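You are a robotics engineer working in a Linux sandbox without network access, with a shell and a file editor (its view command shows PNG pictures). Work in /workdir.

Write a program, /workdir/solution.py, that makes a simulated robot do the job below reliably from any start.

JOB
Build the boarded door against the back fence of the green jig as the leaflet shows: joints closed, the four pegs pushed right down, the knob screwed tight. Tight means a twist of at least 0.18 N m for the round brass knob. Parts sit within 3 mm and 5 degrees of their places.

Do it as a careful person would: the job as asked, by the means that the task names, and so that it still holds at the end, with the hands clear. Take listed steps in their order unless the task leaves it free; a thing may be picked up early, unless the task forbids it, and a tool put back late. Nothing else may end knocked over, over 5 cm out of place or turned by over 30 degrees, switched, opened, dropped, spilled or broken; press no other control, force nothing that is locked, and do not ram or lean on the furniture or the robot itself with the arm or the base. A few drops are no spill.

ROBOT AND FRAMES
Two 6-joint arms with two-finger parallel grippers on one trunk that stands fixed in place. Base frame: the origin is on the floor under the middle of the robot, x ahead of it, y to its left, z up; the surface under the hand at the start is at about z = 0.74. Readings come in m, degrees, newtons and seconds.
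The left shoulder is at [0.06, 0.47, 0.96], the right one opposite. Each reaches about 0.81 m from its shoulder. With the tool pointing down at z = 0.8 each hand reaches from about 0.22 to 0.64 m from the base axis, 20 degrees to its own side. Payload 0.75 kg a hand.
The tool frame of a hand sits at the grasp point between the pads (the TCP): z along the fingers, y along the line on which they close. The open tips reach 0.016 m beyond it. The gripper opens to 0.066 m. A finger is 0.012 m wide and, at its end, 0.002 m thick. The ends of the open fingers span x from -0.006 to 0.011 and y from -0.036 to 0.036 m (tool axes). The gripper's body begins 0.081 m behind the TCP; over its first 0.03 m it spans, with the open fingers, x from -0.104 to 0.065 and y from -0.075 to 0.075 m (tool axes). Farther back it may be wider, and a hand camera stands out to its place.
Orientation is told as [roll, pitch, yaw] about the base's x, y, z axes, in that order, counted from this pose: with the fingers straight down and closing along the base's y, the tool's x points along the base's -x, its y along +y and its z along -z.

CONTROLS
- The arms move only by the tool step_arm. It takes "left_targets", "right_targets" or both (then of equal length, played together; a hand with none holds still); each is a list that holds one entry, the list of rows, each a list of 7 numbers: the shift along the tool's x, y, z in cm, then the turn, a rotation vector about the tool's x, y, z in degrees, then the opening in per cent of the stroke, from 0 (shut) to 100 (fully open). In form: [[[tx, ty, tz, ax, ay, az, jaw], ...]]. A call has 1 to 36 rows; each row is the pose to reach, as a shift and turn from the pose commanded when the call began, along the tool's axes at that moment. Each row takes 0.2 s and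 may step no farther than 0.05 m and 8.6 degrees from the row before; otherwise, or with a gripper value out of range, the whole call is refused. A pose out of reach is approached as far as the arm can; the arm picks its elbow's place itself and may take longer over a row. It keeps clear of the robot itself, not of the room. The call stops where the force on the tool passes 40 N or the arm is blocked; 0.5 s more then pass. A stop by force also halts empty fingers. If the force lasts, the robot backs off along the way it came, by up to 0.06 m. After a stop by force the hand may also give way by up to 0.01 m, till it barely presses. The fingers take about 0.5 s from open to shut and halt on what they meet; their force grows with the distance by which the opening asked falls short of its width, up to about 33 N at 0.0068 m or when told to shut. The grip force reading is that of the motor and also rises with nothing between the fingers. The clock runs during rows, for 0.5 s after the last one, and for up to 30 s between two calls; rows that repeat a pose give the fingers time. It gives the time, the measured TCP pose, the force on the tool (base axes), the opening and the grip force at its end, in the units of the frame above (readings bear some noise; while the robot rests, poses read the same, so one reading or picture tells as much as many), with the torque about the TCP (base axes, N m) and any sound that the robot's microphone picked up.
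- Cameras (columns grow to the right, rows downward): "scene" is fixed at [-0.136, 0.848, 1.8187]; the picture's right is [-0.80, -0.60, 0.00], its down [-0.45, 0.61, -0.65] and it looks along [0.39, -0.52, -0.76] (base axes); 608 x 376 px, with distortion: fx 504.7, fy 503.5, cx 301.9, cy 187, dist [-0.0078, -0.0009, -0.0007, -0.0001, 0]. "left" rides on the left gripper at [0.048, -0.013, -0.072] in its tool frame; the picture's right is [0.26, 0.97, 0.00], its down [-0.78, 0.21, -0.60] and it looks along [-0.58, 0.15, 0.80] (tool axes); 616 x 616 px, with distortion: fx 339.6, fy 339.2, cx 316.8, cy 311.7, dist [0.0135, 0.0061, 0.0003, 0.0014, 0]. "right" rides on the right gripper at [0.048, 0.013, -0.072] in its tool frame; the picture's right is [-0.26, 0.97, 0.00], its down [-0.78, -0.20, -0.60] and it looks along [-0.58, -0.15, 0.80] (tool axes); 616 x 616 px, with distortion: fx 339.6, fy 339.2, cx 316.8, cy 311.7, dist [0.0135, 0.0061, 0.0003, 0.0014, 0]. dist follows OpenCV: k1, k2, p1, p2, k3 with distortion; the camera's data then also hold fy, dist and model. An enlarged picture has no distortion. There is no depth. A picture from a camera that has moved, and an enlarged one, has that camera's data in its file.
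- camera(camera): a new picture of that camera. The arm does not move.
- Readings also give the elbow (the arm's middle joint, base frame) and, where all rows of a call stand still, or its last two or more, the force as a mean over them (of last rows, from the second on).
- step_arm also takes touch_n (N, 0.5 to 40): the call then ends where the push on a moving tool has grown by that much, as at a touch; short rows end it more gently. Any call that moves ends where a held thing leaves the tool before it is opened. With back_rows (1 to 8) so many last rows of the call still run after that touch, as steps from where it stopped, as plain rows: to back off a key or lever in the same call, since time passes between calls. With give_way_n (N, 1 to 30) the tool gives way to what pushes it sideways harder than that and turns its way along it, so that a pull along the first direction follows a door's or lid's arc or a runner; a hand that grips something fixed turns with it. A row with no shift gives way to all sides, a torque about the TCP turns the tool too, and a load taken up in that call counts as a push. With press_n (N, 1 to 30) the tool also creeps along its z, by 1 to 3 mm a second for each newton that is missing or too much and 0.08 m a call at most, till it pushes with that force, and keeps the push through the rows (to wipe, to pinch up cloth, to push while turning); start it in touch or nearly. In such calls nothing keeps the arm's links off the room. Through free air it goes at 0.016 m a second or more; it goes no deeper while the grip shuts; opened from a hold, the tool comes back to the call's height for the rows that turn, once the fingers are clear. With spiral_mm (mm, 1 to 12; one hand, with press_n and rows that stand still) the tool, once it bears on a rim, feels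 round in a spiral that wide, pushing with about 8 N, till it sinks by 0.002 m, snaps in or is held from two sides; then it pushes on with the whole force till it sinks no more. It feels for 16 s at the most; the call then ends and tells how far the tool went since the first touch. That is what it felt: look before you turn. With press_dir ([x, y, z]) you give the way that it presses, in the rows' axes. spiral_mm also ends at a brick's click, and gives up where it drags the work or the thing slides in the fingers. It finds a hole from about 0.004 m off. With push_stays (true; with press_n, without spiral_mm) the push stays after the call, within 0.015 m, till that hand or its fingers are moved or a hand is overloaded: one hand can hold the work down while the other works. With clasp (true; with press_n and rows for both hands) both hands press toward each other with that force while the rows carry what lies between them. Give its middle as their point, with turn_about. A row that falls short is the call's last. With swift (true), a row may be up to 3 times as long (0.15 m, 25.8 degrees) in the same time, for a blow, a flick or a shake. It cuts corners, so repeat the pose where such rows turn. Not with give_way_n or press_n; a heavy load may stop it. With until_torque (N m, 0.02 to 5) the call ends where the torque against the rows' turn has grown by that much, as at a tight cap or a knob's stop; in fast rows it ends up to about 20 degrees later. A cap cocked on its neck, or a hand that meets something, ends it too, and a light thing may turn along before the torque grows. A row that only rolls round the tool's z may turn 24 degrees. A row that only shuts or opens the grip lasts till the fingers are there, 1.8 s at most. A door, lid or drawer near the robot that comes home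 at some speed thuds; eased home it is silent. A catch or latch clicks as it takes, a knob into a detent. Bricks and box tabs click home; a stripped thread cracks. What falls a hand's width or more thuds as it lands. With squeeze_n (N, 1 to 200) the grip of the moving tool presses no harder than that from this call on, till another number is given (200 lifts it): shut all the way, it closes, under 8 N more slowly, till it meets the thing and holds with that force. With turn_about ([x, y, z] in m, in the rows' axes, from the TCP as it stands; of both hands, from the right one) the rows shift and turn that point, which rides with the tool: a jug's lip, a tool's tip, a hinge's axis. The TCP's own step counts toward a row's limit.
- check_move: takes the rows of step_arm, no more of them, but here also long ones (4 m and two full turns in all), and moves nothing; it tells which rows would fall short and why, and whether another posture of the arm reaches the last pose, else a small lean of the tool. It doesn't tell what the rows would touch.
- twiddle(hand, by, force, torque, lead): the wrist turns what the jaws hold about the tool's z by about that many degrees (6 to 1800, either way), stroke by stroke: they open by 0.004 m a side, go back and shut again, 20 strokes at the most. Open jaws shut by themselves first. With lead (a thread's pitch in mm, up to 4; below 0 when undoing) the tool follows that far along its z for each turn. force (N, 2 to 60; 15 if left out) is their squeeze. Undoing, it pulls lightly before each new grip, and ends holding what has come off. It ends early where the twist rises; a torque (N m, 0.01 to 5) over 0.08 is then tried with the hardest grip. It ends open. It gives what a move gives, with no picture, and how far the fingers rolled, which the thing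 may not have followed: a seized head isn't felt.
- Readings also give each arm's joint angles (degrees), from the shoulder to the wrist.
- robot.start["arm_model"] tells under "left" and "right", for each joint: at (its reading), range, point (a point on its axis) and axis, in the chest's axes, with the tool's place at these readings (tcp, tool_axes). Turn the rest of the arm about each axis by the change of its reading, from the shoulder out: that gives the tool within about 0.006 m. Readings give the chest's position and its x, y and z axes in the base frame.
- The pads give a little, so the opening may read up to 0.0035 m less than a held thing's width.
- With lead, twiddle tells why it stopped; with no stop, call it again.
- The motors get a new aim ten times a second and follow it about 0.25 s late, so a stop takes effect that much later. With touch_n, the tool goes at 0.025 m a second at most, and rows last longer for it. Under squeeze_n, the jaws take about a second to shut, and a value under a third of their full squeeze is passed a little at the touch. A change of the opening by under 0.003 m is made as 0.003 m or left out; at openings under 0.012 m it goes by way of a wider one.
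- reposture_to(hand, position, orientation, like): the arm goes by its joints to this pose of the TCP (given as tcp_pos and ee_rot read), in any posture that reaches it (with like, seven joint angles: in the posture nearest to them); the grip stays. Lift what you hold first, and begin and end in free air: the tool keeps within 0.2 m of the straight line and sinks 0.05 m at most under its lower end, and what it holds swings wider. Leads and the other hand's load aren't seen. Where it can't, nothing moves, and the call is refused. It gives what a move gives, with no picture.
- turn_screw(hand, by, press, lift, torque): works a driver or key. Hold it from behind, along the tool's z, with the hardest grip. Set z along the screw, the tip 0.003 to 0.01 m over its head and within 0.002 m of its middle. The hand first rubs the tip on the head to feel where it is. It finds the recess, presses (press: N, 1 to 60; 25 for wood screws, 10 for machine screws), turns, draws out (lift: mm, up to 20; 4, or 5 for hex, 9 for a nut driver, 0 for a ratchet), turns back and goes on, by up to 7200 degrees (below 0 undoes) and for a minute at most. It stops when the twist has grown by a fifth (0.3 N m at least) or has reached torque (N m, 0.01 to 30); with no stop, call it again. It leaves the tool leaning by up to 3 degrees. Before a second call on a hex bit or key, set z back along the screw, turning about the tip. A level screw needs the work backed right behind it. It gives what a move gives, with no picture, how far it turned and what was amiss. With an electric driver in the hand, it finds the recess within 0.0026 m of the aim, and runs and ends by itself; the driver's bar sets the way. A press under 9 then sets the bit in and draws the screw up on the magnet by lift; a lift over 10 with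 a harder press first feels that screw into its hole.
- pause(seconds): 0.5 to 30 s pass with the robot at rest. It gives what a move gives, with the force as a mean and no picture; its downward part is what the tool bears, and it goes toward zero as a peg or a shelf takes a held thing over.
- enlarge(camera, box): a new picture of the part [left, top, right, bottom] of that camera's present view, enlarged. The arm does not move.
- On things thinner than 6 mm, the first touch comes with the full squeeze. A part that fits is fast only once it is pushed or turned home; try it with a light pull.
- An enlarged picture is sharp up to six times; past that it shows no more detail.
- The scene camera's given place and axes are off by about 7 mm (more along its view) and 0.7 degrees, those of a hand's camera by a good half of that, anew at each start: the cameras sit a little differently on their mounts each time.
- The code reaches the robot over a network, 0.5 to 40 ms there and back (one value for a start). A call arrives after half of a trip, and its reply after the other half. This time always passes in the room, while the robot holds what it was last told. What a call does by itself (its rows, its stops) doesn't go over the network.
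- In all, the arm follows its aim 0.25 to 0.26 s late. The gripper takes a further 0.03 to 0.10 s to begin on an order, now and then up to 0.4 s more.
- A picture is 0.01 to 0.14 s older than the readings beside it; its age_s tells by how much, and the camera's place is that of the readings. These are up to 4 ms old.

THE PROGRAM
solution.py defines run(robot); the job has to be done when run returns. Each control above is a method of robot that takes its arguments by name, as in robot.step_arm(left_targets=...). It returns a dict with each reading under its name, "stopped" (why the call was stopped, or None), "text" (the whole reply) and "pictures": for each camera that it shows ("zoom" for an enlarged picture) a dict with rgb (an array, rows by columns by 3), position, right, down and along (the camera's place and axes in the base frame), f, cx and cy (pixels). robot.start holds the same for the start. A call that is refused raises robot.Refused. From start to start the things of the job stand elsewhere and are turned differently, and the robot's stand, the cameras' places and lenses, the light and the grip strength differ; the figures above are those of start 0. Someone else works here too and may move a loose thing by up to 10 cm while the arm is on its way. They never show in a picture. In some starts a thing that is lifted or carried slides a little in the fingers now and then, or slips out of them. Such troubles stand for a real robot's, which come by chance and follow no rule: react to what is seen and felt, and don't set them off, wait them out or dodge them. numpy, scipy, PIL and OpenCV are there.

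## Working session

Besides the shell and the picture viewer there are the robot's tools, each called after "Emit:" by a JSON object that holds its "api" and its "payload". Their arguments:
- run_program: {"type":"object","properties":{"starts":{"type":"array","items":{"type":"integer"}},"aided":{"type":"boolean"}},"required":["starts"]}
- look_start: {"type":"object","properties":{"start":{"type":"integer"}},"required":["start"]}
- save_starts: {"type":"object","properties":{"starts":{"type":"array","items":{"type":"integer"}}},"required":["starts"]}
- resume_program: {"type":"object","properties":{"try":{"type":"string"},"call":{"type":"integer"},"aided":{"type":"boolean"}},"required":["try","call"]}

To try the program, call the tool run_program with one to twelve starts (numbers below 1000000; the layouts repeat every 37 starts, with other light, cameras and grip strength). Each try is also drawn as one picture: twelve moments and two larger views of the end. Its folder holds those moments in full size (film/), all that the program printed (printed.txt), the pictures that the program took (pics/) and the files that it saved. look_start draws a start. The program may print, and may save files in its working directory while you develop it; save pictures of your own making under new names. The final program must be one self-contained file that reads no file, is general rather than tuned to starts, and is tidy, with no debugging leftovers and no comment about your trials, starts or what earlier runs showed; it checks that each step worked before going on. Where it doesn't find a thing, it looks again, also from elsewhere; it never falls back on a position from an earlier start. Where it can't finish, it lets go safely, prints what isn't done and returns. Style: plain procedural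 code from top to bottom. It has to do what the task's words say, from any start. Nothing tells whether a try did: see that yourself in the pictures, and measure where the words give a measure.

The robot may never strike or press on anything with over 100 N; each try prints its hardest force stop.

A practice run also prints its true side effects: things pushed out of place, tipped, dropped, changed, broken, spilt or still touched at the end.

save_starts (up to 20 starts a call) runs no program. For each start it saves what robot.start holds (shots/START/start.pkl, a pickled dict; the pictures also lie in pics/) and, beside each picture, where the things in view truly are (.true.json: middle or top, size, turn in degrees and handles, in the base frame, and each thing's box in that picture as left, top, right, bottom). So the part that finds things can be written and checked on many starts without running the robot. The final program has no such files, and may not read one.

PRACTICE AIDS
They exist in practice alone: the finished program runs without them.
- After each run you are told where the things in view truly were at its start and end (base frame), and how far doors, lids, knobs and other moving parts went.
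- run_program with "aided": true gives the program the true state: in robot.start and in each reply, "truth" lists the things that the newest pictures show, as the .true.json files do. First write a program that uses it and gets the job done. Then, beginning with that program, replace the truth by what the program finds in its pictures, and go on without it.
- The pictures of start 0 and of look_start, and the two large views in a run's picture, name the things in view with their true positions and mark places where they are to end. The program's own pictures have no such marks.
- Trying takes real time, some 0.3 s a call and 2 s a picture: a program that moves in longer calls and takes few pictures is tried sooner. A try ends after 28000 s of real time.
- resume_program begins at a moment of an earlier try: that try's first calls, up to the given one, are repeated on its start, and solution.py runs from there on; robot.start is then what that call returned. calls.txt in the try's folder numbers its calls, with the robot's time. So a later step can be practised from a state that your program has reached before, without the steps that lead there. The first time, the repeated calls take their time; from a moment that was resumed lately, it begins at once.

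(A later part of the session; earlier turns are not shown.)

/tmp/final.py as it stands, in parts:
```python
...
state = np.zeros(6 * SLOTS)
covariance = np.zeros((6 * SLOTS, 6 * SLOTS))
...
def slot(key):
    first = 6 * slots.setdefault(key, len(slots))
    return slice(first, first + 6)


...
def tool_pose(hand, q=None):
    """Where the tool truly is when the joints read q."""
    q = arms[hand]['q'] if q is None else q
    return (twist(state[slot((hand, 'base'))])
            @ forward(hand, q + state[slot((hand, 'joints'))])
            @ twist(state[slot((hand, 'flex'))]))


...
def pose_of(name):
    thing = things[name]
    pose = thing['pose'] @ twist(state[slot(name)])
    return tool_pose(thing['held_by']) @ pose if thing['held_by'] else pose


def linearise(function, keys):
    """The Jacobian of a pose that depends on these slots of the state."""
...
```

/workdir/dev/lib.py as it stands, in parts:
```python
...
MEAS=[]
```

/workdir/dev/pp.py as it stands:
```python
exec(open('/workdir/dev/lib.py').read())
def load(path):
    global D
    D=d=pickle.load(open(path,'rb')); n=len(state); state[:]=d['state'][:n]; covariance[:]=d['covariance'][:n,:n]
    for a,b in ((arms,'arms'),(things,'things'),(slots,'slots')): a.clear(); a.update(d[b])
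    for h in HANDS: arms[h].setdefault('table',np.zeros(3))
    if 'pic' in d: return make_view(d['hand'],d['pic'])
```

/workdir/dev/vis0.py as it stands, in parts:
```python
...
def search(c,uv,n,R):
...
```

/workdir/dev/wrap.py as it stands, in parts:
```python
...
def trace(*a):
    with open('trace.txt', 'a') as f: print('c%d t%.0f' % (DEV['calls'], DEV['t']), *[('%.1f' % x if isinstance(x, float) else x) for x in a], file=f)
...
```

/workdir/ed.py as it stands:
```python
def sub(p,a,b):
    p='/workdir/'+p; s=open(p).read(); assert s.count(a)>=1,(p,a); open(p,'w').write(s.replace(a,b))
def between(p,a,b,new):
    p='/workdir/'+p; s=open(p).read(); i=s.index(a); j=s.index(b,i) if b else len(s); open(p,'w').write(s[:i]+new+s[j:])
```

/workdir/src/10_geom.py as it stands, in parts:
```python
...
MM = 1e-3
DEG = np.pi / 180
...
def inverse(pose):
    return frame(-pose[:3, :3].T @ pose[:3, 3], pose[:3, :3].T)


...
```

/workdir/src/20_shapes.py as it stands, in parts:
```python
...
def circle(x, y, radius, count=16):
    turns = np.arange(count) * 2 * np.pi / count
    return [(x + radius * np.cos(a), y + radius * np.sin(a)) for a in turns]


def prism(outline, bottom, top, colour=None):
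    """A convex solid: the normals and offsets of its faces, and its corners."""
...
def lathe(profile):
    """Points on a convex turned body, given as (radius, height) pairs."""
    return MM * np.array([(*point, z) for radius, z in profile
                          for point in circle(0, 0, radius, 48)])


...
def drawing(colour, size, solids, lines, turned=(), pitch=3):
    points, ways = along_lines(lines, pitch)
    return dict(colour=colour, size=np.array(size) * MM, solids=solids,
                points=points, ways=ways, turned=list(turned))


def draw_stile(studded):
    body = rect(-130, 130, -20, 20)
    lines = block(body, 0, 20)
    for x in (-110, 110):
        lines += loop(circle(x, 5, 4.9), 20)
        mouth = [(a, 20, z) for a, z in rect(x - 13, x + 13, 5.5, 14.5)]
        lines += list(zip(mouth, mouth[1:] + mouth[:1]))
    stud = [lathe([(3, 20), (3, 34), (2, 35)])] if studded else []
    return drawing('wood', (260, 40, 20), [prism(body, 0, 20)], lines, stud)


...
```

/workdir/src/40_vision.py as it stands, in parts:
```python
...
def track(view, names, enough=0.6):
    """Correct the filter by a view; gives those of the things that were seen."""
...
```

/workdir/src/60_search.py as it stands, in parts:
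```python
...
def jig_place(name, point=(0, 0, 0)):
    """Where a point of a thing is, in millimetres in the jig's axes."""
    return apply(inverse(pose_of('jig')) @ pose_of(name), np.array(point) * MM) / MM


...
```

View /tmp/s.png

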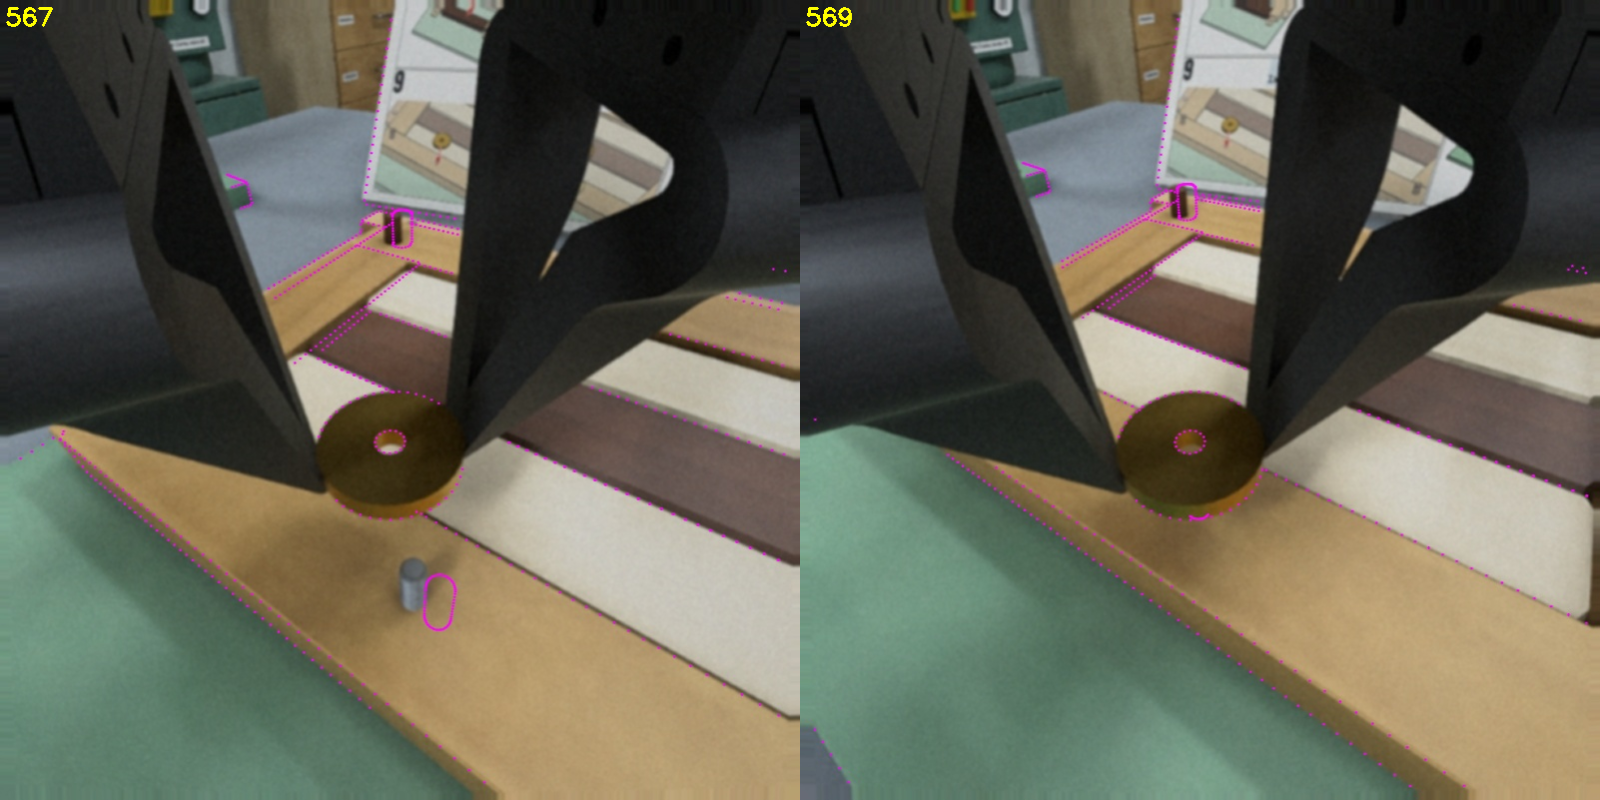

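```bash
cd /workdir; export OMP_NUM_THREADS=1; cat > dev/m5.py <<'E'
exec(open('/workdir/dev/pp.py').read())
run,a,b=sys.argv[1],int(sys.argv[2]),int(sys.argv[3])
for L in sorted(glob.glob('runs/%s/look*.pkl'%run)):
    n=int(L[-8:-4])
    if a<=n<=b:
        d=pickle.load(open(L,'rb')); state[:]=d['state']; covariance[:]=d['covariance']
        for x,k in ((arms,'arms'),(things,'things'),(slots,'slots')): x.clear(); x.update(d[k])
        h=d['hand']; J=linearise(lambda: inverse(tool_pose(h))@pose_of('studded stile'),['studded stile']+[(h,k) for k in ('joints','base','flex')])
        print(n,h,'ss',jig_place('studded stile'),'ps',jig_place('plain stile')[:2],'jig',pose_of('jig')[:2,3]/MM,'sd',np.sqrt(np.diag(J@covariance@J.T))[:3]/MM, state[slot((h,'joints'))]/DEG)
E
python3 dev/m5.py 040_start82 440 600; echo; python3 dev/m5.py 040_start91 520 645; sed -n '1,285p' src/40_vision.py
```

```text
449 left ss [-179.69   -0.49    0.04] ps [-19.65  -0.22] jig [545.71  22.89] sd [1.8  1.75 1.03] [ 1.86 -0.28  0.01 -5.89  0.86 -0.15]
451 left ss [-179.93   -0.36    0.06] ps [-19.91  -0.09] jig [545.72  22.89] sd [0.71 0.57 0.8 ] [ 1.85 -0.28  0.01 -5.89  0.85 -0.16]
458 left ss [-180.1    -0.34    0.11] ps [-20.1   -0.12] jig [545.72  22.89] sd [0.72 0.57 0.72] [ 1.85 -0.29  0.01 -5.89  0.85 -0.16]
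462 left ss [-181.27   -0.29    0.25] ps [-20.81   0.31] jig [545.72  22.89] sd [1.1  1.52 1.69] [ 1.84 -0.29  0.01 -5.88  0.85 -0.16]
473 left ss [-181.28   -0.3     0.25] ps [-20.82   0.31] jig [545.72  22.89] sd [1.78 1.75 0.85] [ 1.85 -0.3   0.   -5.88  0.86 -0.16]
475 left ss [-181.28   -0.3     0.24] ps [-20.82   0.31] jig [545.72  22.89] sd [1.71 1.56 0.64] [ 1.85 -0.28  0.01 -5.89  0.85 -0.16]
483 right ss [-181.28   -0.3     0.24] ps [-20.83   0.31] jig [545.72  22.89] sd [1.77 1.76 0.79] [-0.15  0.2   0.11 -0.33 -1.12  3.6 ]
492 right ss [-179.38    0.14    0.18] ps [-18.93   1.45] jig [545.73  22.88] sd [1.82 1.73 1.  ] [-0.13  0.19  0.13 -0.32 -1.13  3.6 ]
494 right ss [-180.81   -1.03    0.26] ps [-20.51  -0.17] jig [545.73  22.88] sd [0.73 0.58 0.81] [-0.14  0.19  0.13 -0.32 -1.12  3.6 ]
500 right ss [-181.03   -1.02    0.3 ] ps [-20.76  -0.15] jig [545.73  22.88] sd [0.7  0.55 0.72] [-0.14  0.18  0.14 -0.32 -1.12  3.6 ]
505 left ss [-180.74   -0.87    0.44] ps [-20.61  -0.64] jig [545.73  22.88] sd [1.22 1.61 1.8 ] [ 1.84 -0.27  0.   -5.89  0.85 -0.17]
514 left ss [-180.74   -0.87    0.44] ps [-20.61  -0.64] jig [545.73  22.88] sd [1.76 1.78 0.9 ] [ 1.84 -0.26  0.01 -5.89  0.84 -0.14]
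517 left ss [-180.51    0.4     0.37] ps [-20.38   0.07] jig [545.73  22.88] sd [0.25 0.27 0.43] [ 1.84 -0.26  0.01 -5.89  0.84 -0.14]
524 left ss [-180.57    0.43    0.29] ps [-20.43   0.07] jig [545.73  22.87] sd [0.22 0.24 0.37] [ 1.84 -0.26  0.01 -5.89  0.84 -0.14]
529 left ss [-180.08    0.32    0.06] ps [-19.95   0.02] jig [545.74  22.87] sd [1.21 1.31 1.56] [ 1.84 -0.26  0.01 -5.89  0.84 -0.14]
539 left ss [-179.98    0.33    0.09] ps [-19.84   0.11] jig [545.74  22.87] sd [1.72 1.79 0.92] [ 1.84 -0.24 -0.01 -5.87  0.84 -0.15]
541 left ss [-179.69   -0.64    0.1 ] ps [-19.56  -1.31] jig [545.74  22.87] sd [0.24 0.26 0.36] [ 1.82 -0.23 -0.01 -5.88  0.84 -0.17]
550 left ss [-179.67   -0.66    0.05] ps [-19.54  -1.32] jig [545.74  22.87] sd [0.24 0.26 0.33] [ 1.82 -0.23 -0.01 -5.88  0.84 -0.17]
557 right ss [-180.01   -1.76   -0.05] ps [-20.18  -0.98] jig [545.74  22.87] sd [1.08 1.33 1.56] [-0.14  0.19  0.13 -0.32 -1.12  3.6 ]
567 right ss [-180.02   -1.76   -0.06] ps [-20.18  -0.98] jig [545.74  22.86] sd [1.71 1.72 0.8 ] [-0.14  0.19  0.13 -0.32 -1.12  3.6 ]
569 right ss [-179.9    -6.88   -0.12] ps [-20.06  -5.78] jig [545.74  22.86] sd [0.59 0.59 0.58] [-0.14  0.21  0.12 -0.32 -1.12  3.6 ]
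585 right ss [-180.1    -7.17   -0.02] ps [-20.26  -6.14] jig [545.74  22.86] sd [1.6  1.59 0.54] [-0.14  0.2   0.12 -0.31 -1.12  3.61]
587 right ss [-179.98  -10.48   -0.08] ps [-20.14  -9.3 ] jig [545.74  22.86] sd [0.55 0.53 0.53] [-0.14  0.2   0.13 -0.31 -1.12  3.6 ]

527 right ss [-178.79    0.6    -0.02] ps [-19.15   1.9 ] jig [592.8  -23.04] sd [1.75 1.72 0.95] [ 0.43  0.26 -0.52 -1.1   0.88 -0.7 ]
529 right ss [-179.69   -0.75   -0.02] ps [-20.15   0.06] jig [592.8  -23.03] sd [0.74 0.59 0.74] [ 0.43  0.27 -0.53 -1.11  0.88 -0.7 ]
536 right ss [-179.83   -0.88   -0.01] ps [-20.31   0.02] jig [592.8  -23.03] sd [0.71 0.57 0.69] [ 0.43  0.26 -0.52 -1.1   0.88 -0.7 ]
541 left ss [-179.25   -0.57   -0.04] ps [-19.97  -0.08] jig [592.8  -23.03] sd [1.07 1.42 1.52] [-0.08 -0.05 -0.2   0.53  1.79  1.59]
551 left ss [-179.24   -0.57   -0.04] ps [-19.97  -0.08] jig [592.8  -23.04] sd [1.74 1.76 0.83] [-0.08 -0.08 -0.17  0.53  1.79  1.63]
553 left ss [-181.2     0.1    -0.15] ps [-21.92  -0.01] jig [592.81 -23.04] sd [0.2  0.23 0.3 ] [-0.09 -0.1  -0.15  0.52  1.78  1.61]
560 left ss [-181.28    0.08   -0.12] ps [-22.    -0.02] jig [592.81 -23.04] sd [0.17 0.2  0.28] [-0.09 -0.1  -0.16  0.52  1.78  1.61]
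564 left ss [-181.44   -1.19    0.03] ps [-21.73  -1.  ] jig [592.81 -23.04] sd [0.94 1.41 1.52] [-0.09 -0.1  -0.16  0.52  1.78  1.61]
574 left ss [-181.45   -1.19    0.01] ps [-21.74  -1.04] jig [592.81 -23.05] sd [1.71 1.71 0.83] [-0.1  -0.11 -0.15  0.52  1.78  1.61]
576 left ss [-181.44   -1.19    0.02] ps [-21.73  -1.03] jig [592.81 -23.05] sd [1.66 1.53 0.62] [-0.09 -0.11 -0.15  0.51  1.78  1.62]
585 right ss [-181.44   -1.19    0.02] ps [-21.73  -1.03] jig [592.81 -23.05] sd [1.68 1.67 0.73] [ 0.42  0.27 -0.53 -1.11  0.88 -0.71]
594 right ss [-179.67   -0.57   -0.13] ps [-19.92  -0.24] jig [592.83 -23.07] sd [1.67 1.68 0.74] [ 0.41  0.27 -0.53 -1.1   0.89 -0.72]
596 right ss [-180.43   -1.62   -0.17] ps [-20.68  -0.79] jig [592.83 -23.07] sd [0.27 0.32 0.4 ] [ 0.41  0.25 -0.52 -1.1   0.88 -0.72]
603 right ss [-180.41   -1.61   -0.2 ] ps [-20.66  -0.86] jig [592.83 -23.07] sd [0.16 0.21 0.31] [ 0.41  0.26 -0.53 -1.1   0.88 -0.71]
608 right ss [-180.28   -1.24   -0.13] ps [-20.72  -0.67] jig [592.83 -23.07] sd [1.09 1.28 1.46] [ 0.41  0.27 -0.53 -1.1   0.88 -0.72]
618 right ss [-180.27   -1.24   -0.12] ps [-20.72  -0.68] jig [592.83 -23.07] sd [1.68 1.69 0.76] [ 0.42  0.28 -0.53 -1.1   0.88 -0.71]
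620 right ss [-180.03   -8.     -0.19] ps [-20.48  -7.02] jig [592.84 -23.07] sd [0.57 0.57 0.56] [ 0.41  0.28 -0.55 -1.1   0.88 -0.72]
641 right ss [-179.91   -7.88   -0.22] ps [-20.35  -7.09] jig [592.83 -23.08] sd [1.62 1.59 0.51] [ 0.4   0.27 -0.52 -1.09  0.88 -0.72]
643 right ss [-180.31   -9.55   -0.25] ps [-20.76  -8.61] jig [592.83 -23.08] sd [0.53 0.53 0.52] [ 0.41  0.26 -0.52 -1.09  0.87 -0.72]
# ------------------------------------------------------------------ pictures

TABLE_SPOTS = np.array([(x, y, TABLE) for x in np.arange(0.3, 0.72, 0.02)
                        for y in np.arange(-0.5, 0.51, 0.02)])


def hull_points(points):
    """Indices of the points, in camera axes, that make up their silhouette."""
    flat = points[:, :2] / np.maximum(points[:, 2:], 2 * MM)
    return cv2.convexHull(flat.astype(np.float32), returnPoints=False).ravel()


def project(view, points):
    depth = np.maximum(points[..., 2:], 2 * MM)
    return points[..., :2] / depth * view['focal'] + view['centre']


def rays_through(view, pixels):
    return np.c_[(pixels - view['centre']) / view['focal'], np.ones(len(pixels))]


def lookup(image, pixels):
    """The image's values at these pixels; zero outside it."""
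    flat = pixels.reshape(-1, 2).astype(np.float32)
    flat = np.resize(flat, (len(flat) // 1024 + 1, 1024, 2))
    values = cv2.remap(image, flat, None, cv2.INTER_LINEAR)
    values = values.reshape(-1, *image.shape[2:])[:pixels.size // 2]
    return values.reshape(*pixels.shape[:-1], *image.shape[2:])


def make_view(hand, picture):
    """A picture without distortion, with its gradients and its edges."""
    focal = np.array([picture['f'], picture.get('fy', picture['f'])])
    centre = np.array([picture['cx'], picture['cy']])
    lens = np.array([[focal[0], 0, centre[0]], [0, focal[1], centre[1]], [0, 0, 1]])
    size = picture['rgb'].shape[1::-1]
    maps = cv2.initUndistortRectifyMap(lens, np.array(picture.get('dist', [0.0] * 5)),
                                       None, lens, size, cv2.CV_32FC1)
    rgb = cv2.remap(picture['rgb'].astype(np.float32), *maps, cv2.INTER_CUBIC,
                    borderMode=cv2.BORDER_REPLICATE)
    rgb = cv2.GaussianBlur(rgb, (0, 0), 0.8)
    view = dict(hand=hand, q=arms[hand]['q'], opening=arms[hand]['opening'],
                focal=focal, centre=centre, rgb=rgb,
                dx=cv2.Sobel(rgb, cv2.CV_32F, 1, 0) / 8,
                dy=cv2.Sobel(rgb, cv2.CV_32F, 0, 1) / 8)
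    strongest = (view['dx'] ** 2 + view['dy'] ** 2).argmax(2)[..., None]
    dx, dy = (np.take_along_axis(view[key], strongest, 2)[..., 0] for key in ('dx', 'dy'))
    edges = cv2.Canny((16 * dx).astype(np.int16), (16 * dy).astype(np.int16),
                      30, 60, L2gradient=True) > 0
    slant = np.arctan2(dy, dx)
    view['distance'] = np.stack([
        np.minimum(255, 4 * cv2.distanceTransform(
            np.uint8(~(edges & (np.abs(np.sin(slant - k * np.pi / 8)) < 0.33))),
            cv2.DIST_L2, 3)) for k in range(8)]).astype(np.uint8)
    mask_fingers(view)
    sort_colours(view)
    return view


def ramp(values, low, high):
    return np.clip((values - low) / (high - low), 0, 1)


def table_colour(view):
    """The logarithms of the table's colour, which is the bluest one on the table."""
    arm = arms[view['hand']]
    spots = apply(inverse(camera_of(view)), TABLE_SPOTS)
    spots = spots[(lookup(view['clear'], project(view, spots)) > 0.9) & (spots[:, 2] > 0.05)]
    spots = spots[cast(spots, scene_in(view, things))[0] > 1]
    if len(spots) < 25:
        return arm['table'] - arm['table'].mean() + np.log(150)
    logs = np.log(lookup(view['rgb'], project(view, spots)).clip(0, 255) + 3)
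    warmth = logs[:, :2].mean(1) - logs[:, 2]
    arm['table'] = np.median(logs[warmth < np.percentile(warmth, 15) + 0.07], 0)
    return arm['table']


def sort_colours(view):
    """Say for each pixel, from 0 to 255, how green, wooden, dark, pale and brassy it is."""
    level = view['rgb'].clip(0, 255)
    logs = np.log(level + 3) - table_colour(view).astype(np.float32)
    red, yellow, light = logs[..., 0] - logs[..., 1], logs[..., 1] - logs[..., 2], logs.mean(2)
    lit = ramp(level.max(2), 12, 24)
    green = ramp(yellow - red, 0.14, 0.26) * ramp(red, -0.04, -0.1) * lit
    dark = (ramp(red, 0.12, 0.22) * ramp(light, -0.15, -0.3) * lit
            * np.maximum(ramp(yellow - red, 0.16, 0.08), ramp(light, -1, -1.4)))
    wood = ramp(yellow, 0.17, 0.27) * ramp(red, -0.04, 0.02) * (1 - dark)
    pale = ramp(light.clip(-0.3, 0.25) + 1.5 * (red + yellow), 0.12, 0.3) * ramp(light, -0.4, -0.1)
    pale = np.maximum(pale, ramp(level[..., 0], 246, 253)) * (1 - wood) * (1 - green)
    brass = ramp(yellow - 2 * red, 0.07, 0.19) * ramp(red, 0, 0.06) * ramp(yellow, 0.25, 0.4) * lit
    brass = np.maximum(brass, pale * cv2.morphologyEx(brass, cv2.MORPH_CLOSE, np.ones((15, 15))))
    shares = dict(green=green, dark=dark, wood=wood, pale=pale, brass=brass, warm=np.maximum(wood + dark, pale))
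    view.update({colour: np.uint8(255 * share.clip(0, 1)) for colour, share in shares.items()})


def mask_fingers(view):
    clear = np.zeros(view['rgb'].shape[:2], np.uint8)
    clear[7:-7, 7:-7] = 1
    for side in (-1, 1):
        corners = np.vstack([finger(view['opening'], side, share) for share in (0, 1.75)])
        corners = apply(inverse(mount(view['hand'])), corners)
        outline = project(view, corners[hull_points(corners)])
        cv2.fillConvexPoly(clear, outline.round().astype(np.int32), 0)
    view['clear'] = cv2.erode(clear, np.ones((7, 7), np.uint8))


def cast(rays, scene):
    """At what multiple of each ray the scene is met, and the colour there."""
    nearest, colours = np.full(len(rays), np.inf), np.full(len(rays), 'table')
    for shape, pose in scene:
        eye, ways = inverse(pose)[:3, 3], rays @ pose[:3, :3]
        for solid in shape['solids']:
            slope = ways @ solid['normals'].T + 1e-12
            meet = (solid['offsets'] - 0.2 * MM - solid['normals'] @ eye) / slope
            enter = np.where(slope < 0, meet, 0).max(1)
            hit = enter < np.minimum(nearest, np.where(slope > 0, meet, np.inf).min(1))
            nearest[hit], colours[hit] = enter[hit], solid['colour'] or shape['colour']
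    return nearest, colours


def outline_of(shape, pose):
    """Edge points and their directions, for a shape at a pose in camera axes."""
    points, ways = [shape['points']], [shape['ways']]
    for body in shape['turned']:
        ring = body[hull_points(apply(pose, body))] / MM
        more = along_lines(list(zip(ring, np.roll(ring, -1, 0))), 1.5)
        points.append(more[0])
        ways.append(more[1])
    return np.vstack(points), np.vstack(ways)


def visible_edges(view, shape, pose, scene):
    """Edge points in view, with their pixels, normals and pixel Jacobians."""
    points, ways = outline_of(shape, pose)
    seen = apply(pose, points)
    pixels = project(view, seen)
    tangents = project(view, apply(pose, points + MM * ways)) - pixels
    keep = (seen[:, 2] > 20 * MM) & (lookup(view['clear'], pixels) > 0.9)
    keep &= np.linalg.norm(tangents, axis=1) * seen[:, 2] > 0.25 * MM * view['focal'][0]
    keep[keep] = cast(seen[keep], scene)[0] > 1
    points, pixels, tangents = points[keep], pixels[keep], unit(tangents[keep])
    flow = np.stack([project(view, apply(pose @ twist(step), points)) - pixels
                     for step in 1e-5 * np.eye(6)], -1) / 1e-5
    return points, pixels, tangents @ [[0, 1], [-1, 0]], flow


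def nearest_edges(view, pixels, normals, reach):
    """How far along each normal the picture has an edge, and how clear it is."""
    steps = np.arange(-reach - 0.5, reach + 0.6, 0.5)
    probes = pixels[:, None] + steps[:, None] * normals[:, None]
    slope = 0
    for aside in (-1.5, 0, 1.5):
        at = probes + aside * normals[:, None] @ [[0, 1], [-1, 0]]
        slope = slope + (lookup(view['dx'], at) * normals[:, None, :1]
                         + lookup(view['dy'], at) * normals[:, None, 1:]) / 3
    slope = np.linalg.norm(slope, axis=2)
    before, peak, after = slope[:, :-2], slope[:, 1:-1], slope[:, 2:]
    merit = np.sqrt(peak) * np.exp(-1.4 * (steps[1:-1] / reach) ** 2)
    merit *= (peak >= before) & (peak > after) & (peak > 1.8)
    best = np.arange(len(pixels)), merit.argmax(1)
    before, peak, after = before[best], peak[best], after[best]
    fine = 0.25 * (before - after) / np.minimum(before - 2 * peak + after, -1e-6)
    return steps[1:-1][best[1]] + fine.clip(-1, 1), np.minimum(peak / 6, 1) * (merit[best] > 0)


def agreement(view, shape, pose, scene, changes, blur, most):
    """How well edges and colours agree with the view, for each change of pose."""
    points, pixels, normals, _ = visible_edges(view, shape, pose, scene)
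    if len(points) < 6:
        return np.zeros(len(changes))
    some = RANDOM.permutation(len(points))[:most]
    points, pixels, normals = points[some], pixels[some], normals[some]
    aside = normals * RANDOM.uniform(2, 2 + 2 * blur, (len(points), 1))
    depth = np.tile(apply(pose, points)[:, 2:], (2, 1))
    probes = rays_through(view, np.r_[pixels + aside, pixels - aside]) * depth
    colours = cast(probes, scene)[1]
    expected = np.where(colours == shape['colour'], 1.0, -1.0) * bool(shape['solids'])
    expected[(colours == 'fence') & (shape['colour'] != 'green')] = 0
    points = np.r_[points, apply(inverse(pose), probes)]
    turns = pose[:3, :3] @ Rotation.from_rotvec(changes[:, 3:]).as_matrix()
    seen = points @ turns.transpose(0, 2, 1) + apply(pose, changes[:, :3])[:, None]
    u, v = (project(view, seen) + 0.5).clip(0, len(view['clear']) - 1).astype(int).T
    clear, count = view['clear'][v, u], len(pixels)
    slants = np.round(np.arctan2(normals[:, 1], normals[:, 0]) * 8 / np.pi).astype(int) % 8
    distance = view['distance'][slants[:, None], v[:count], u[:count]] / 4
    edges = (1 / (1 + (distance / blur) ** 2) - 0.4) * clear[:count]
    paint = (view[shape['colour']][v[count:], u[count:]] / 255 - 0.5) * clear[count:]
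    return (edges.sum(0) + expected @ paint) / most


def moved(items, step):
    return [(shape, pose @ twist(part)) for (shape, pose), part in zip(items, step.reshape(-1, 6))]


def rough_fit(view, items, prior, others):
    """The offsets of the items, within the prior, that agree best with the view."""
    root = np.linalg.cholesky(prior + 1e-14 * np.eye(len(prior)))
    doubts = np.concatenate([
        np.linalg.norm(visible_edges(view, *item, items + others)[3] @ rows, axis=(1, 2))
        for item, rows in zip(items, np.split(root, len(items)))])
    best = np.zeros(len(prior))
    if len(doubts) < 12:
        return best
    blur, tries = 0.3 * doubts.mean(), 1.2 * RANDOM.normal(size=(2000, len(prior)))
    for _ in range(int(np.clip(4 + 3 * np.log2(blur + 0.1), 2, 14))):
        now = moved(items, root @ best)
        changes = np.split((tries - best) @ root.T, len(items), 1)
        merit = np.mean([agreement(view, *item, now + others, change, max(blur, 1.0),
                                   max(50, 160 // len(items)))
                         for item, change in zip(now, changes)], 0)
        elite = tries[np.argsort(0.002 * (tries ** 2).sum(1) / len(items) - merit)[:25]]
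        best, blur = elite[0], 0.7 * blur
        scatter = RANDOM.normal(size=(480, 25)) @ (elite - elite.mean(0)) / 5
        scatter *= RANDOM.uniform(0.2, 1.3, (480, 1))
        scatter[np.arange(0, 480, 4), RANDOM.integers(len(prior), size=120)] += RANDOM.normal(0, 0.6, 120)
        tries = np.r_[elite, np.repeat(elite[:12], 40, 0) + scatter]
    return root @ best


def share_found(view, shape, pose, scene):
    """The share of a shape's edges that the view shows, with stress on its worst direction."""
    points, pixels, normals, flow = visible_edges(view, shape, pose, scene)
    miss, clearness = nearest_edges(view, pixels, normals, 1.5)
    found, depth = (np.abs(miss) < 0.9) & (clearness > 0), apply(pose, points)[:, 2:]
    one, other = (cast(rays_through(view, pixels + aside * normals) * depth, scene)[1] for aside in (-2.5, 2.5))
    plain = (one == other) | (np.isin(one, ['wood', 'fence']) & np.isin(other, ['wood', 'fence']))
    due = np.where(plain & ~found & bool(shape['solids']), 0.3, 1)
    telling = np.einsum('ni,nij->nj', normals, flow)[:, :2] ** 2
    telling /= (flow[:, :, :3] ** 2).sum(1).max(1, keepdims=True)
    return (found.sum() / max(due.sum(), 15) + np.min((found @ telling + 3.2) / (due @ telling + 4))) / 2


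def fine_fit(view, items, prior, others, step):
    """Gauss-Newton fit of the edges; says which share of each item's were found."""
    size = len(prior)
    for reach in (4, 3, 2.5, 2, 1.5, 1.5):
        now, slopes, misses, weights = moved(items, step), [], [], []
        for i, item in enumerate(now):
            _, pixels, normals, flow = visible_edges(view, *item, now + others)
            miss, clearness = nearest_edges(view, pixels, normals, reach)
            slopes.append(np.zeros((len(miss), size)))
            slopes[i][:, 6 * i:6 * i + 6] = np.einsum('ni,nij->nj', normals, flow)
            misses.append(miss + slopes[i] @ step)
            weights.append(clearness * 40 / max(40, len(miss)) / 0.5 ** 2)
        slope, miss = np.vstack(slopes), np.concatenate(misses)
        for _ in range(3):
            weight = np.concatenate(weights) / (1 + ((miss - slope @ step) / (0.3 * reach)) ** 2)
            information, pull = slope.T @ (slope * weight[:, None]), slope.T @ (weight * miss)
            step = np.linalg.solve(np.eye(size) + prior @ information, prior @ pull)
    now = moved(items, step)
    found = [share_found(view, *item, now + others) for item in now]
    return dict(step=step, found=np.array(found), information=information, pull=pull,
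                surprise=step @ np.linalg.solve(prior + 1e-14 * np.eye(size), step))


def scene_in(view, names):
    """These things, with their poses in the axes of the view's camera."""
    to_camera = inverse(camera_of(view))
    return [(SHAPES[name], to_camera @ pose_of(name)) for name in names]


def in_sight(view, name):
    """How many of a thing's edge points the view should show."""
    return len(visible_edges(view, *scene_in(view, [name])[0], scene_in(view, things))[0])


def measure(view, names):
    """Fit known things to a view together, without touching the filter."""
    hand, jacobians = view['hand'], []
    for name in names:
        keys = [name, (hand, 'camera')]
        keys += [(arm, key) for key in ('joints', 'base', 'flex')
                 for arm in {hand, things[name]['held_by'] or hand}]
        jacobians.append(linearise(lambda: scene_in(view, [name])[0][1], keys))
    jacobian = np.vstack(jacobians)
    prior = jacobian @ covariance @ jacobian.T
    items = scene_in(view, names)
    others = scene_in(view, [name for name in things if name not in names])
    step = rough_fit(view, items, prior, others)
    return dict(fine_fit(view, items, prior, others, step), jacobian=jacobian)


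def track(view, names, enough=0.6):
    """Correct the filter by a view; gives those of the things that were seen."""
    names = [name for name in names if name in things and in_sight(view, name) >= 20]
```

```bash
cd /workdir; export OMP_NUM_THREADS=1; cat > dev/m6.py <<'E'
exec(open('/workdir/dev/pp.py').read())
import re
def cases():
    for d in sorted(glob.glob('runs/035_*')+glob.glob('runs/040_*')):
        tr=open(d+'/trace.txt').read()
        for what in sys.argv[1].split(','):
            m=re.search(r'c(\d+) t\d+ # over %s'%what,tr)
            if m: yield d,int(m[1]),what
for d,n,what in cases():
    out=[]; v=load('%s/look%04d.pkl'%(d,n)); s0,c0=state.copy(),covariance.copy(); y0=jig_place('studded stile')[1]
    for seed in range(6):
        RANDOM=np.random.default_rng(seed); state[:]=s0; covariance[:]=c0; MEAS.clear()
        track(v,['jig','studded stile']+['rose']*(what=='knob'),.5); out.append('%5.1f(%s)'%(jig_place('studded stile')[1],re.search(r'ss:(\S+)',MEAS[0])[1]))
    print(d[5:],n,what,'%5.1f ->'%y0,*out,flush=True)
E
time python3 dev/m6.py rose
```

```text
035_start12 676 rose  -1.3 ->  -5.2(0.72)   0.4(0.85)   0.3(0.85)   0.4(0.85)  -6.3(0.61)  -6.3(0.62)
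035_start14 635 rose   0.4 ->   1.1(0.87)   1.1(0.87)   1.1(0.87)  -1.0(0.86)  -1.0(0.85)   1.1(0.87)
035_start41 580 rose   0.7 ->   2.1(0.75)   2.1(0.75)   2.1(0.75)   2.0(0.75)   2.1(0.75)   2.1(0.75)
035_start47 642 rose   0.9 ->   1.1(0.90)   1.1(0.90)   1.1(0.90)   1.1(0.90)   1.1(0.90)   1.1(0.90)
035_start48 620 rose   1.2 ->   1.4(0.80)   1.4(0.80)   1.4(0.79)   1.4(0.80)   1.4(0.80)   1.4(0.80)
035_start53 602 rose   0.5 ->   0.8(0.91)   0.6(0.92)   0.6(0.92)   0.6(0.92)   0.6(0.92)   0.6(0.92)
035_start9 648 rose   1.3 ->   6.8(0.85)   1.5(0.86)   1.5(0.86)   1.5(0.86)   6.8(0.85)   6.8(0.85)
040_start74 642 rose   1.3 ->   2.3(0.92)   2.3(0.92)   2.3(0.92)   2.3(0.92)   2.3(0.74)   2.3(0.92)
040_start76 627 rose   1.5 ->   2.0(0.94)   2.0(0.94)   2.0(0.94)   2.0(0.94)   2.0(0.94)   2.0(0.94)
040_start81 569 rose   0.7 ->   1.7(0.88)   1.7(0.88)   1.7(0.88)   1.8(0.89)   1.7(0.88)   1.7(0.88)
040_start82 567 rose  -1.8 ->  -0.8(0.93)  -6.9(0.78)  -0.8(0.93)  -0.8(0.93)  -0.8(0.93)  -8.9(0.72)
040_start87 579 rose   1.2 ->   2.2(0.97)   2.2(0.97)   2.2(0.97)   2.2(0.97)   2.2(0.97)   2.2(0.97)
040_start89 637 rose  -0.5 ->   0.3(0.94)   0.3(0.94)   0.3(0.94)   0.3(0.94)   0.3(0.94)   0.3(0.94)
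040_start91 618 rose  -1.2 ->  -0.5(0.91)  -8.0(0.75)  -0.5(0.91)  -8.0(0.75)  -0.5(0.91)  -0.5(0.91)
040_start92 686 rose   0.4 ->   1.0(0.91)   1.0(0.91)   1.0(0.91)   1.0(0.91)   1.0(0.91)   1.0(0.91)
real	0m20.648s
user	0m20.467s
sys	0m0.219s
```

```bash
cd /workdir; export OMP_NUM_THREADS=1; python3 - <<'E'
from ed import *
sub('src/20_shapes.py','''    stud = [lathe([(3, 20), (3, 34), (2, 35)])] if studded else []
    return drawing('wood', (260, 40, 20), [prism(body, 0, 20)], lines, stud)
''','''    solids = [prism(body, 0, 20)] + [prism(circle(0, 0, 2.8, 8), 20, 34.6, 'steel')] * studded
    return drawing('wood', (260, 40, 20), solids, lines, [lathe([(3, 20), (3, 34), (2, 35)])] * studded)
''')
E
time python3 dev/m6.py rose,knob; sed -n 1,70p src/65_survey.py | tail -22
```

```text
035_start12 676 rose  -1.3 ->   0.3(0.73)   0.3(0.73)   0.3(0.73)   0.4(0.73)   0.4(0.73)   0.4(0.73)
035_start12 697 knob   1.0 ->   1.3(0.79)   1.3(0.79)   1.3(0.79)   1.3(0.79)   1.3(0.79)   1.3(0.79)
035_start14 635 rose   0.4 ->   0.7(0.80)   1.1(0.70)   1.1(0.71)   1.1(0.70)   0.7(0.81)   1.1(0.70)
035_start14 667 knob   0.2 ->   0.3(0.70)   0.3(0.70)   0.3(0.70)   0.3(0.70)   0.3(0.70)   0.3(0.70)
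035_start41 580 rose   0.7 ->   2.1(0.66)   2.1(0.66)   2.1(0.66)   2.1(0.66)   2.1(0.66)   2.1(0.66)
035_start41 602 knob   1.8 ->   2.1(0.90)   2.7(0.91)   2.8(0.91)   2.8(0.91)   2.8(0.91)   2.8(0.91)
035_start47 642 rose   0.9 ->   1.1(0.83)   1.1(0.83)   1.1(0.83)   1.1(0.83)   1.1(0.83)   1.1(0.83)
035_start47 672 knob   0.7 ->   0.5(0.73)   1.5(0.87)   1.5(0.87)   1.3(0.84)   1.3(0.83)   1.3(0.83)
035_start48 620 rose   1.2 ->   1.4(0.77)   1.4(0.77)   1.4(0.77)   1.4(0.77)   1.4(0.77)   1.4(0.77)
035_start48 650 knob  -0.5 ->  -0.9(0.67)  -0.9(0.67)  -0.9(0.67)  -0.9(0.69)  -0.9(0.67)  -0.9(0.66)
035_start53 602 rose   0.5 ->   0.8(0.83)   0.6(0.86)   0.8(0.83)   0.6(0.86)   0.8(0.83)   0.8(0.83)
035_start53 635 knob   1.0 ->   1.6(0.83)   1.6(0.81)   1.6(0.81)   1.6(0.81)   1.6(0.83)   1.6(0.81)
035_start9 648 rose   1.3 ->   1.5(0.81)   1.5(0.81)   1.5(0.81)   1.5(0.81)   1.5(0.81)   1.5(0.81)
035_start9 675 knob   0.3 ->  -0.0(0.71)  -0.0(0.79)  -0.0(0.79)  -0.0(0.79)  -0.0(0.79)  -0.0(0.79)
040_start74 642 rose   1.3 ->   2.3(0.92)   2.3(0.92)   2.3(0.92)   2.3(0.92)   2.3(0.74)   2.3(0.92)
040_start74 702 knob   1.7 ->   1.9(0.79)   1.9(0.79)   1.9(0.79)   1.9(0.80)   1.7(0.69)   1.9(0.79)
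040_start76 627 rose   1.5 ->   2.0(0.91)   2.0(0.91)   2.0(0.91)   2.0(0.91)   2.0(0.91)   2.0(0.91)
040_start76 653 knob   0.9 ->   0.3(0.93)   0.3(0.93)   0.3(0.93)   0.3(0.93)   0.3(0.93)   0.3(0.93)
040_start81 569 rose   0.7 ->   1.7(0.83)   1.7(0.83)   1.7(0.83)   1.7(0.83)   1.7(0.83)   1.7(0.83)
040_start81 607 knob   0.6 ->   0.9(0.88)   0.9(0.88)   1.0(0.86)   0.8(0.87)   1.4(0.87)   1.2(0.86)
040_start82 567 rose  -1.8 ->  -0.8(0.82)  -0.8(0.82)  -0.8(0.82)  -0.8(0.82)  -0.8(0.82)  -0.8(0.82)
040_start82 770 knob  -0.8 ->  -0.8(0.87)  -0.8(0.87)  -0.8(0.87)  -0.8(0.87)  -0.8(0.87)  -0.8(0.87)
040_start87 579 rose   1.2 ->   2.2(0.93)   2.2(0.93)   2.2(0.93)   2.2(0.93)   2.2(0.93)   2.2(0.93)
040_start87 606 knob   1.1 ->   0.9(0.81)   1.4(0.86)   0.9(0.81)   1.4(0.86)   1.4(0.86)   0.9(0.81)
040_start89 637 rose  -0.5 ->   0.3(0.85)   0.3(0.85)   0.3(0.85)   0.3(0.85)   0.3(0.85)   0.3(0.85)
040_start89 668 knob   0.1 ->   0.1(0.90)   0.1(0.90)   0.1(0.90)   0.1(0.90)   0.1(0.90)   0.1(0.90)
040_start91 618 rose  -1.2 ->  -0.5(0.78)  -0.5(0.78)  -0.5(0.78)  -0.5(0.78)  -0.5(0.78)  -0.5(0.78)
040_start91 787 knob  -2.0 ->  -1.1(0.84)  -1.4(0.84)  -1.1(0.84)  -1.1(0.84)  -1.1(0.84)  -1.1(0.84)
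040_start92 686 rose   0.4 ->   1.0(0.78)   1.0(0.78)   1.0(0.78)   1.0(0.78)   1.0(0.78)   1.0(0.78)
040_start92 708 knob   0.8 ->   0.8(0.94)   0.8(0.94)   0.8(0.94)   0.8(0.94)   0.8(0.94)   0.8(0.94)
    find_jig()
    sweep(pose_of('jig')[:3, 3], 2)
    for name in [*SHAPES, *BARS]:
        try:
            if name not in things:
                find_leaflet() if name == 'leaflet' else find(name)
        except FAILURES as trouble:
            print('While looking about, %s.' % trouble)
            things.pop(name, None)
            free_hands()
    if any(name not in things for name in BARS):
        raise Trouble('a part of the door is missing')
    stud = [colour_at(glances, 'wood', apply(pose_of(name), np.outer([26, 29, 32], UP) * MM)).mean()
            for name in ('plain stile', 'studded stile')]
    note('stud', np.array(stud) * 100)
    if stud[0] < stud[1]:
        swap_names('plain stile', 'studded stile')
    for one, other in (('left rail', 'right rail'), ('first pale board', 'last pale board')):
        if jig_place(one)[1] < jig_place(other)[1]:
            swap_names(one, other)


real	0m46.458s
user	0m46.413s
sys	0m0.140s
```

```bash
cd /workdir; export OMP_NUM_THREADS=1; python3 - <<'E'
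from ed import *
sub('src/40_vision.py',"    plain = (one == other) | (np.isin(one, ['wood', 'fence']) & np.isin(other, ['wood', 'fence']))\n","    plain = (one == other) | np.isin([one, other], ['wood', 'fence', 'steel']).all(0)\n")
E
time python3 dev/m6.py rose; grep -n "solids'\]" src/*.py | cut -c1-150
```

```text
035_start12 676 rose  -1.3 ->   0.3(0.85)   0.3(0.85)   0.3(0.85)   0.4(0.85)   0.4(0.85)   0.4(0.85)
035_start14 635 rose   0.4 ->   0.7(0.88)   1.1(0.86)   1.1(0.87)   1.1(0.86)   0.7(0.89)   1.1(0.86)
035_start41 580 rose   0.7 ->   2.1(0.75)   2.1(0.75)   2.1(0.75)   2.1(0.75)   2.1(0.75)   2.1(0.75)
035_start47 642 rose   0.9 ->   1.1(0.90)   1.1(0.90)   1.1(0.90)   1.1(0.90)   1.1(0.90)   1.1(0.90)
035_start48 620 rose   1.2 ->   1.4(0.80)   1.4(0.80)   1.4(0.80)   1.4(0.79)   1.4(0.80)   1.4(0.80)
035_start53 602 rose   0.5 ->   0.8(0.87)   0.6(0.89)   0.8(0.87)   0.6(0.89)   0.8(0.87)   0.8(0.87)
035_start9 648 rose   1.3 ->   1.5(0.86)   1.5(0.86)   1.5(0.86)   1.5(0.86)   1.5(0.86)   1.5(0.86)
040_start74 642 rose   1.3 ->   2.3(0.92)   2.3(0.92)   2.3(0.92)   2.3(0.92)   2.3(0.74)   2.3(0.92)
040_start76 627 rose   1.5 ->   2.0(0.94)   2.0(0.94)   2.0(0.94)   2.0(0.94)   2.0(0.94)   2.0(0.94)
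040_start81 569 rose   0.7 ->   1.7(0.88)   1.7(0.88)   1.7(0.88)   1.7(0.88)   1.7(0.88)   1.7(0.88)
040_start82 567 rose  -1.8 ->  -0.8(0.93)  -0.8(0.93)  -0.8(0.93)  -0.8(0.93)  -0.8(0.93)  -0.8(0.93)
040_start87 579 rose   1.2 ->   2.2(0.97)   2.2(0.97)   2.2(0.97)   2.2(0.97)   2.2(0.97)   2.2(0.97)
040_start89 637 rose  -0.5 ->   0.3(0.94)   0.3(0.94)   0.3(0.94)   0.3(0.94)   0.3(0.94)   0.3(0.94)
040_start91 618 rose  -1.2 ->  -0.5(0.91)  -0.5(0.91)  -0.5(0.91)  -0.5(0.91)  -0.5(0.91)  -0.5(0.91)
040_start92 686 rose   0.4 ->   1.0(0.91)   1.0(0.91)   1.0(0.91)   1.0(0.91)   1.0(0.91)   1.0(0.91)
src/40_vision.py:112:        for solid in shape['solids']:
src/40_vision.py:177:    expected = np.where(colours == shape['colour'], 1.0, -1.0) * bool(shape['solids'])
src/40_vision.py:227:    due = np.where(plain & ~found & bool(shape['solids']), 0.3, 1)
src/55_plan.py:36:    solids += [(solid, pose_of(name)) for name in things for solid in SHAPES[name]['solids']
src/55_plan.py:184:                      for name in names for solid in SHAPES[name]['solids']])
src/60_search.py:39:              for name in things if not things[name]['held_by'] for solid in SHAPES[name]['solids']]
src/60_search.py:124:    half = int(max(np.linalg.norm(solid['corners'], axis=1).max() for solid in shape['solids']) / CELL) + 9
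src/60_search.py:128:        for solid in shape['solids']:
src/60_search.py:306:        under = apply(pose_of(name), SHAPES[name]['solids'][0]['corners'] * [1, 1, 0])
src/70_bars.py:33:    reach, _, top = SHAPES[name]['solids'][0]['corners'].max(0) / MM - [12, 0, 0]
real	0m21.388s
user	0m21.333s
sys	0m0.136s
```

```bash
cd /workdir && ls && ls src && wc -l src/*.py && cat fin.py && cat mk
```

```text
__pycache__
dev
ed.py
fin.py
mk
pics
runs
sh.py
shots
solution.py
src
src_bak1
src_bak2
src_bak3
src_bak4
src_bak5
src_bak6
src_bak7
src_bak8
start0
10_geom.py
20_shapes.py
30_filter.py
40_vision.py
50_motion.py
55_plan.py
60_search.py
65_survey.py
70_bars.py
80_round.py
90_job.py
   154 src/10_geom.py
   168 src/20_shapes.py
   118 src/30_filter.py
   338 src/40_vision.py
   169 src/50_motion.py
   186 src/55_plan.py
   390 src/60_search.py
    67 src/65_survey.py
   443 src/70_bars.py
   332 src/80_round.py
    94 src/90_job.py
  2459 total
import ast, glob, sys, re
parts=[]
for p in sorted(glob.glob('/workdir/src/*.py')):
    s=open(p).read(); lines=s.split('\n'); drop=set()
    for n in ast.walk(ast.parse(s)):
        if isinstance(n,ast.Expr) and isinstance(n.value,ast.Call) and getattr(n.value.func,'id',None)=='note':
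            assert lines[n.lineno-1].strip().startswith('note('), lines[n.lineno-1]
            drop|=set(range(n.lineno-1,n.end_lineno))
    parts.append('\n'.join(l for i,l in enumerate(lines) if i not in drop).strip('\n'))
out='\n\n\n'.join(parts)+'\n'
assert 'note(' not in out
compile(out,'x','exec')
open(sys.argv[1] if len(sys.argv)>1 else '/workdir/solution.py','w').write(out)
print(out.count('\n'),'lines; longest',max(map(len,out.split('\n'))))
#!/bin/sh
cd /workdir; cat src/*.py dev/wrap.py dev/$1.py > solution.py; python3 -m py_compile solution.py
```

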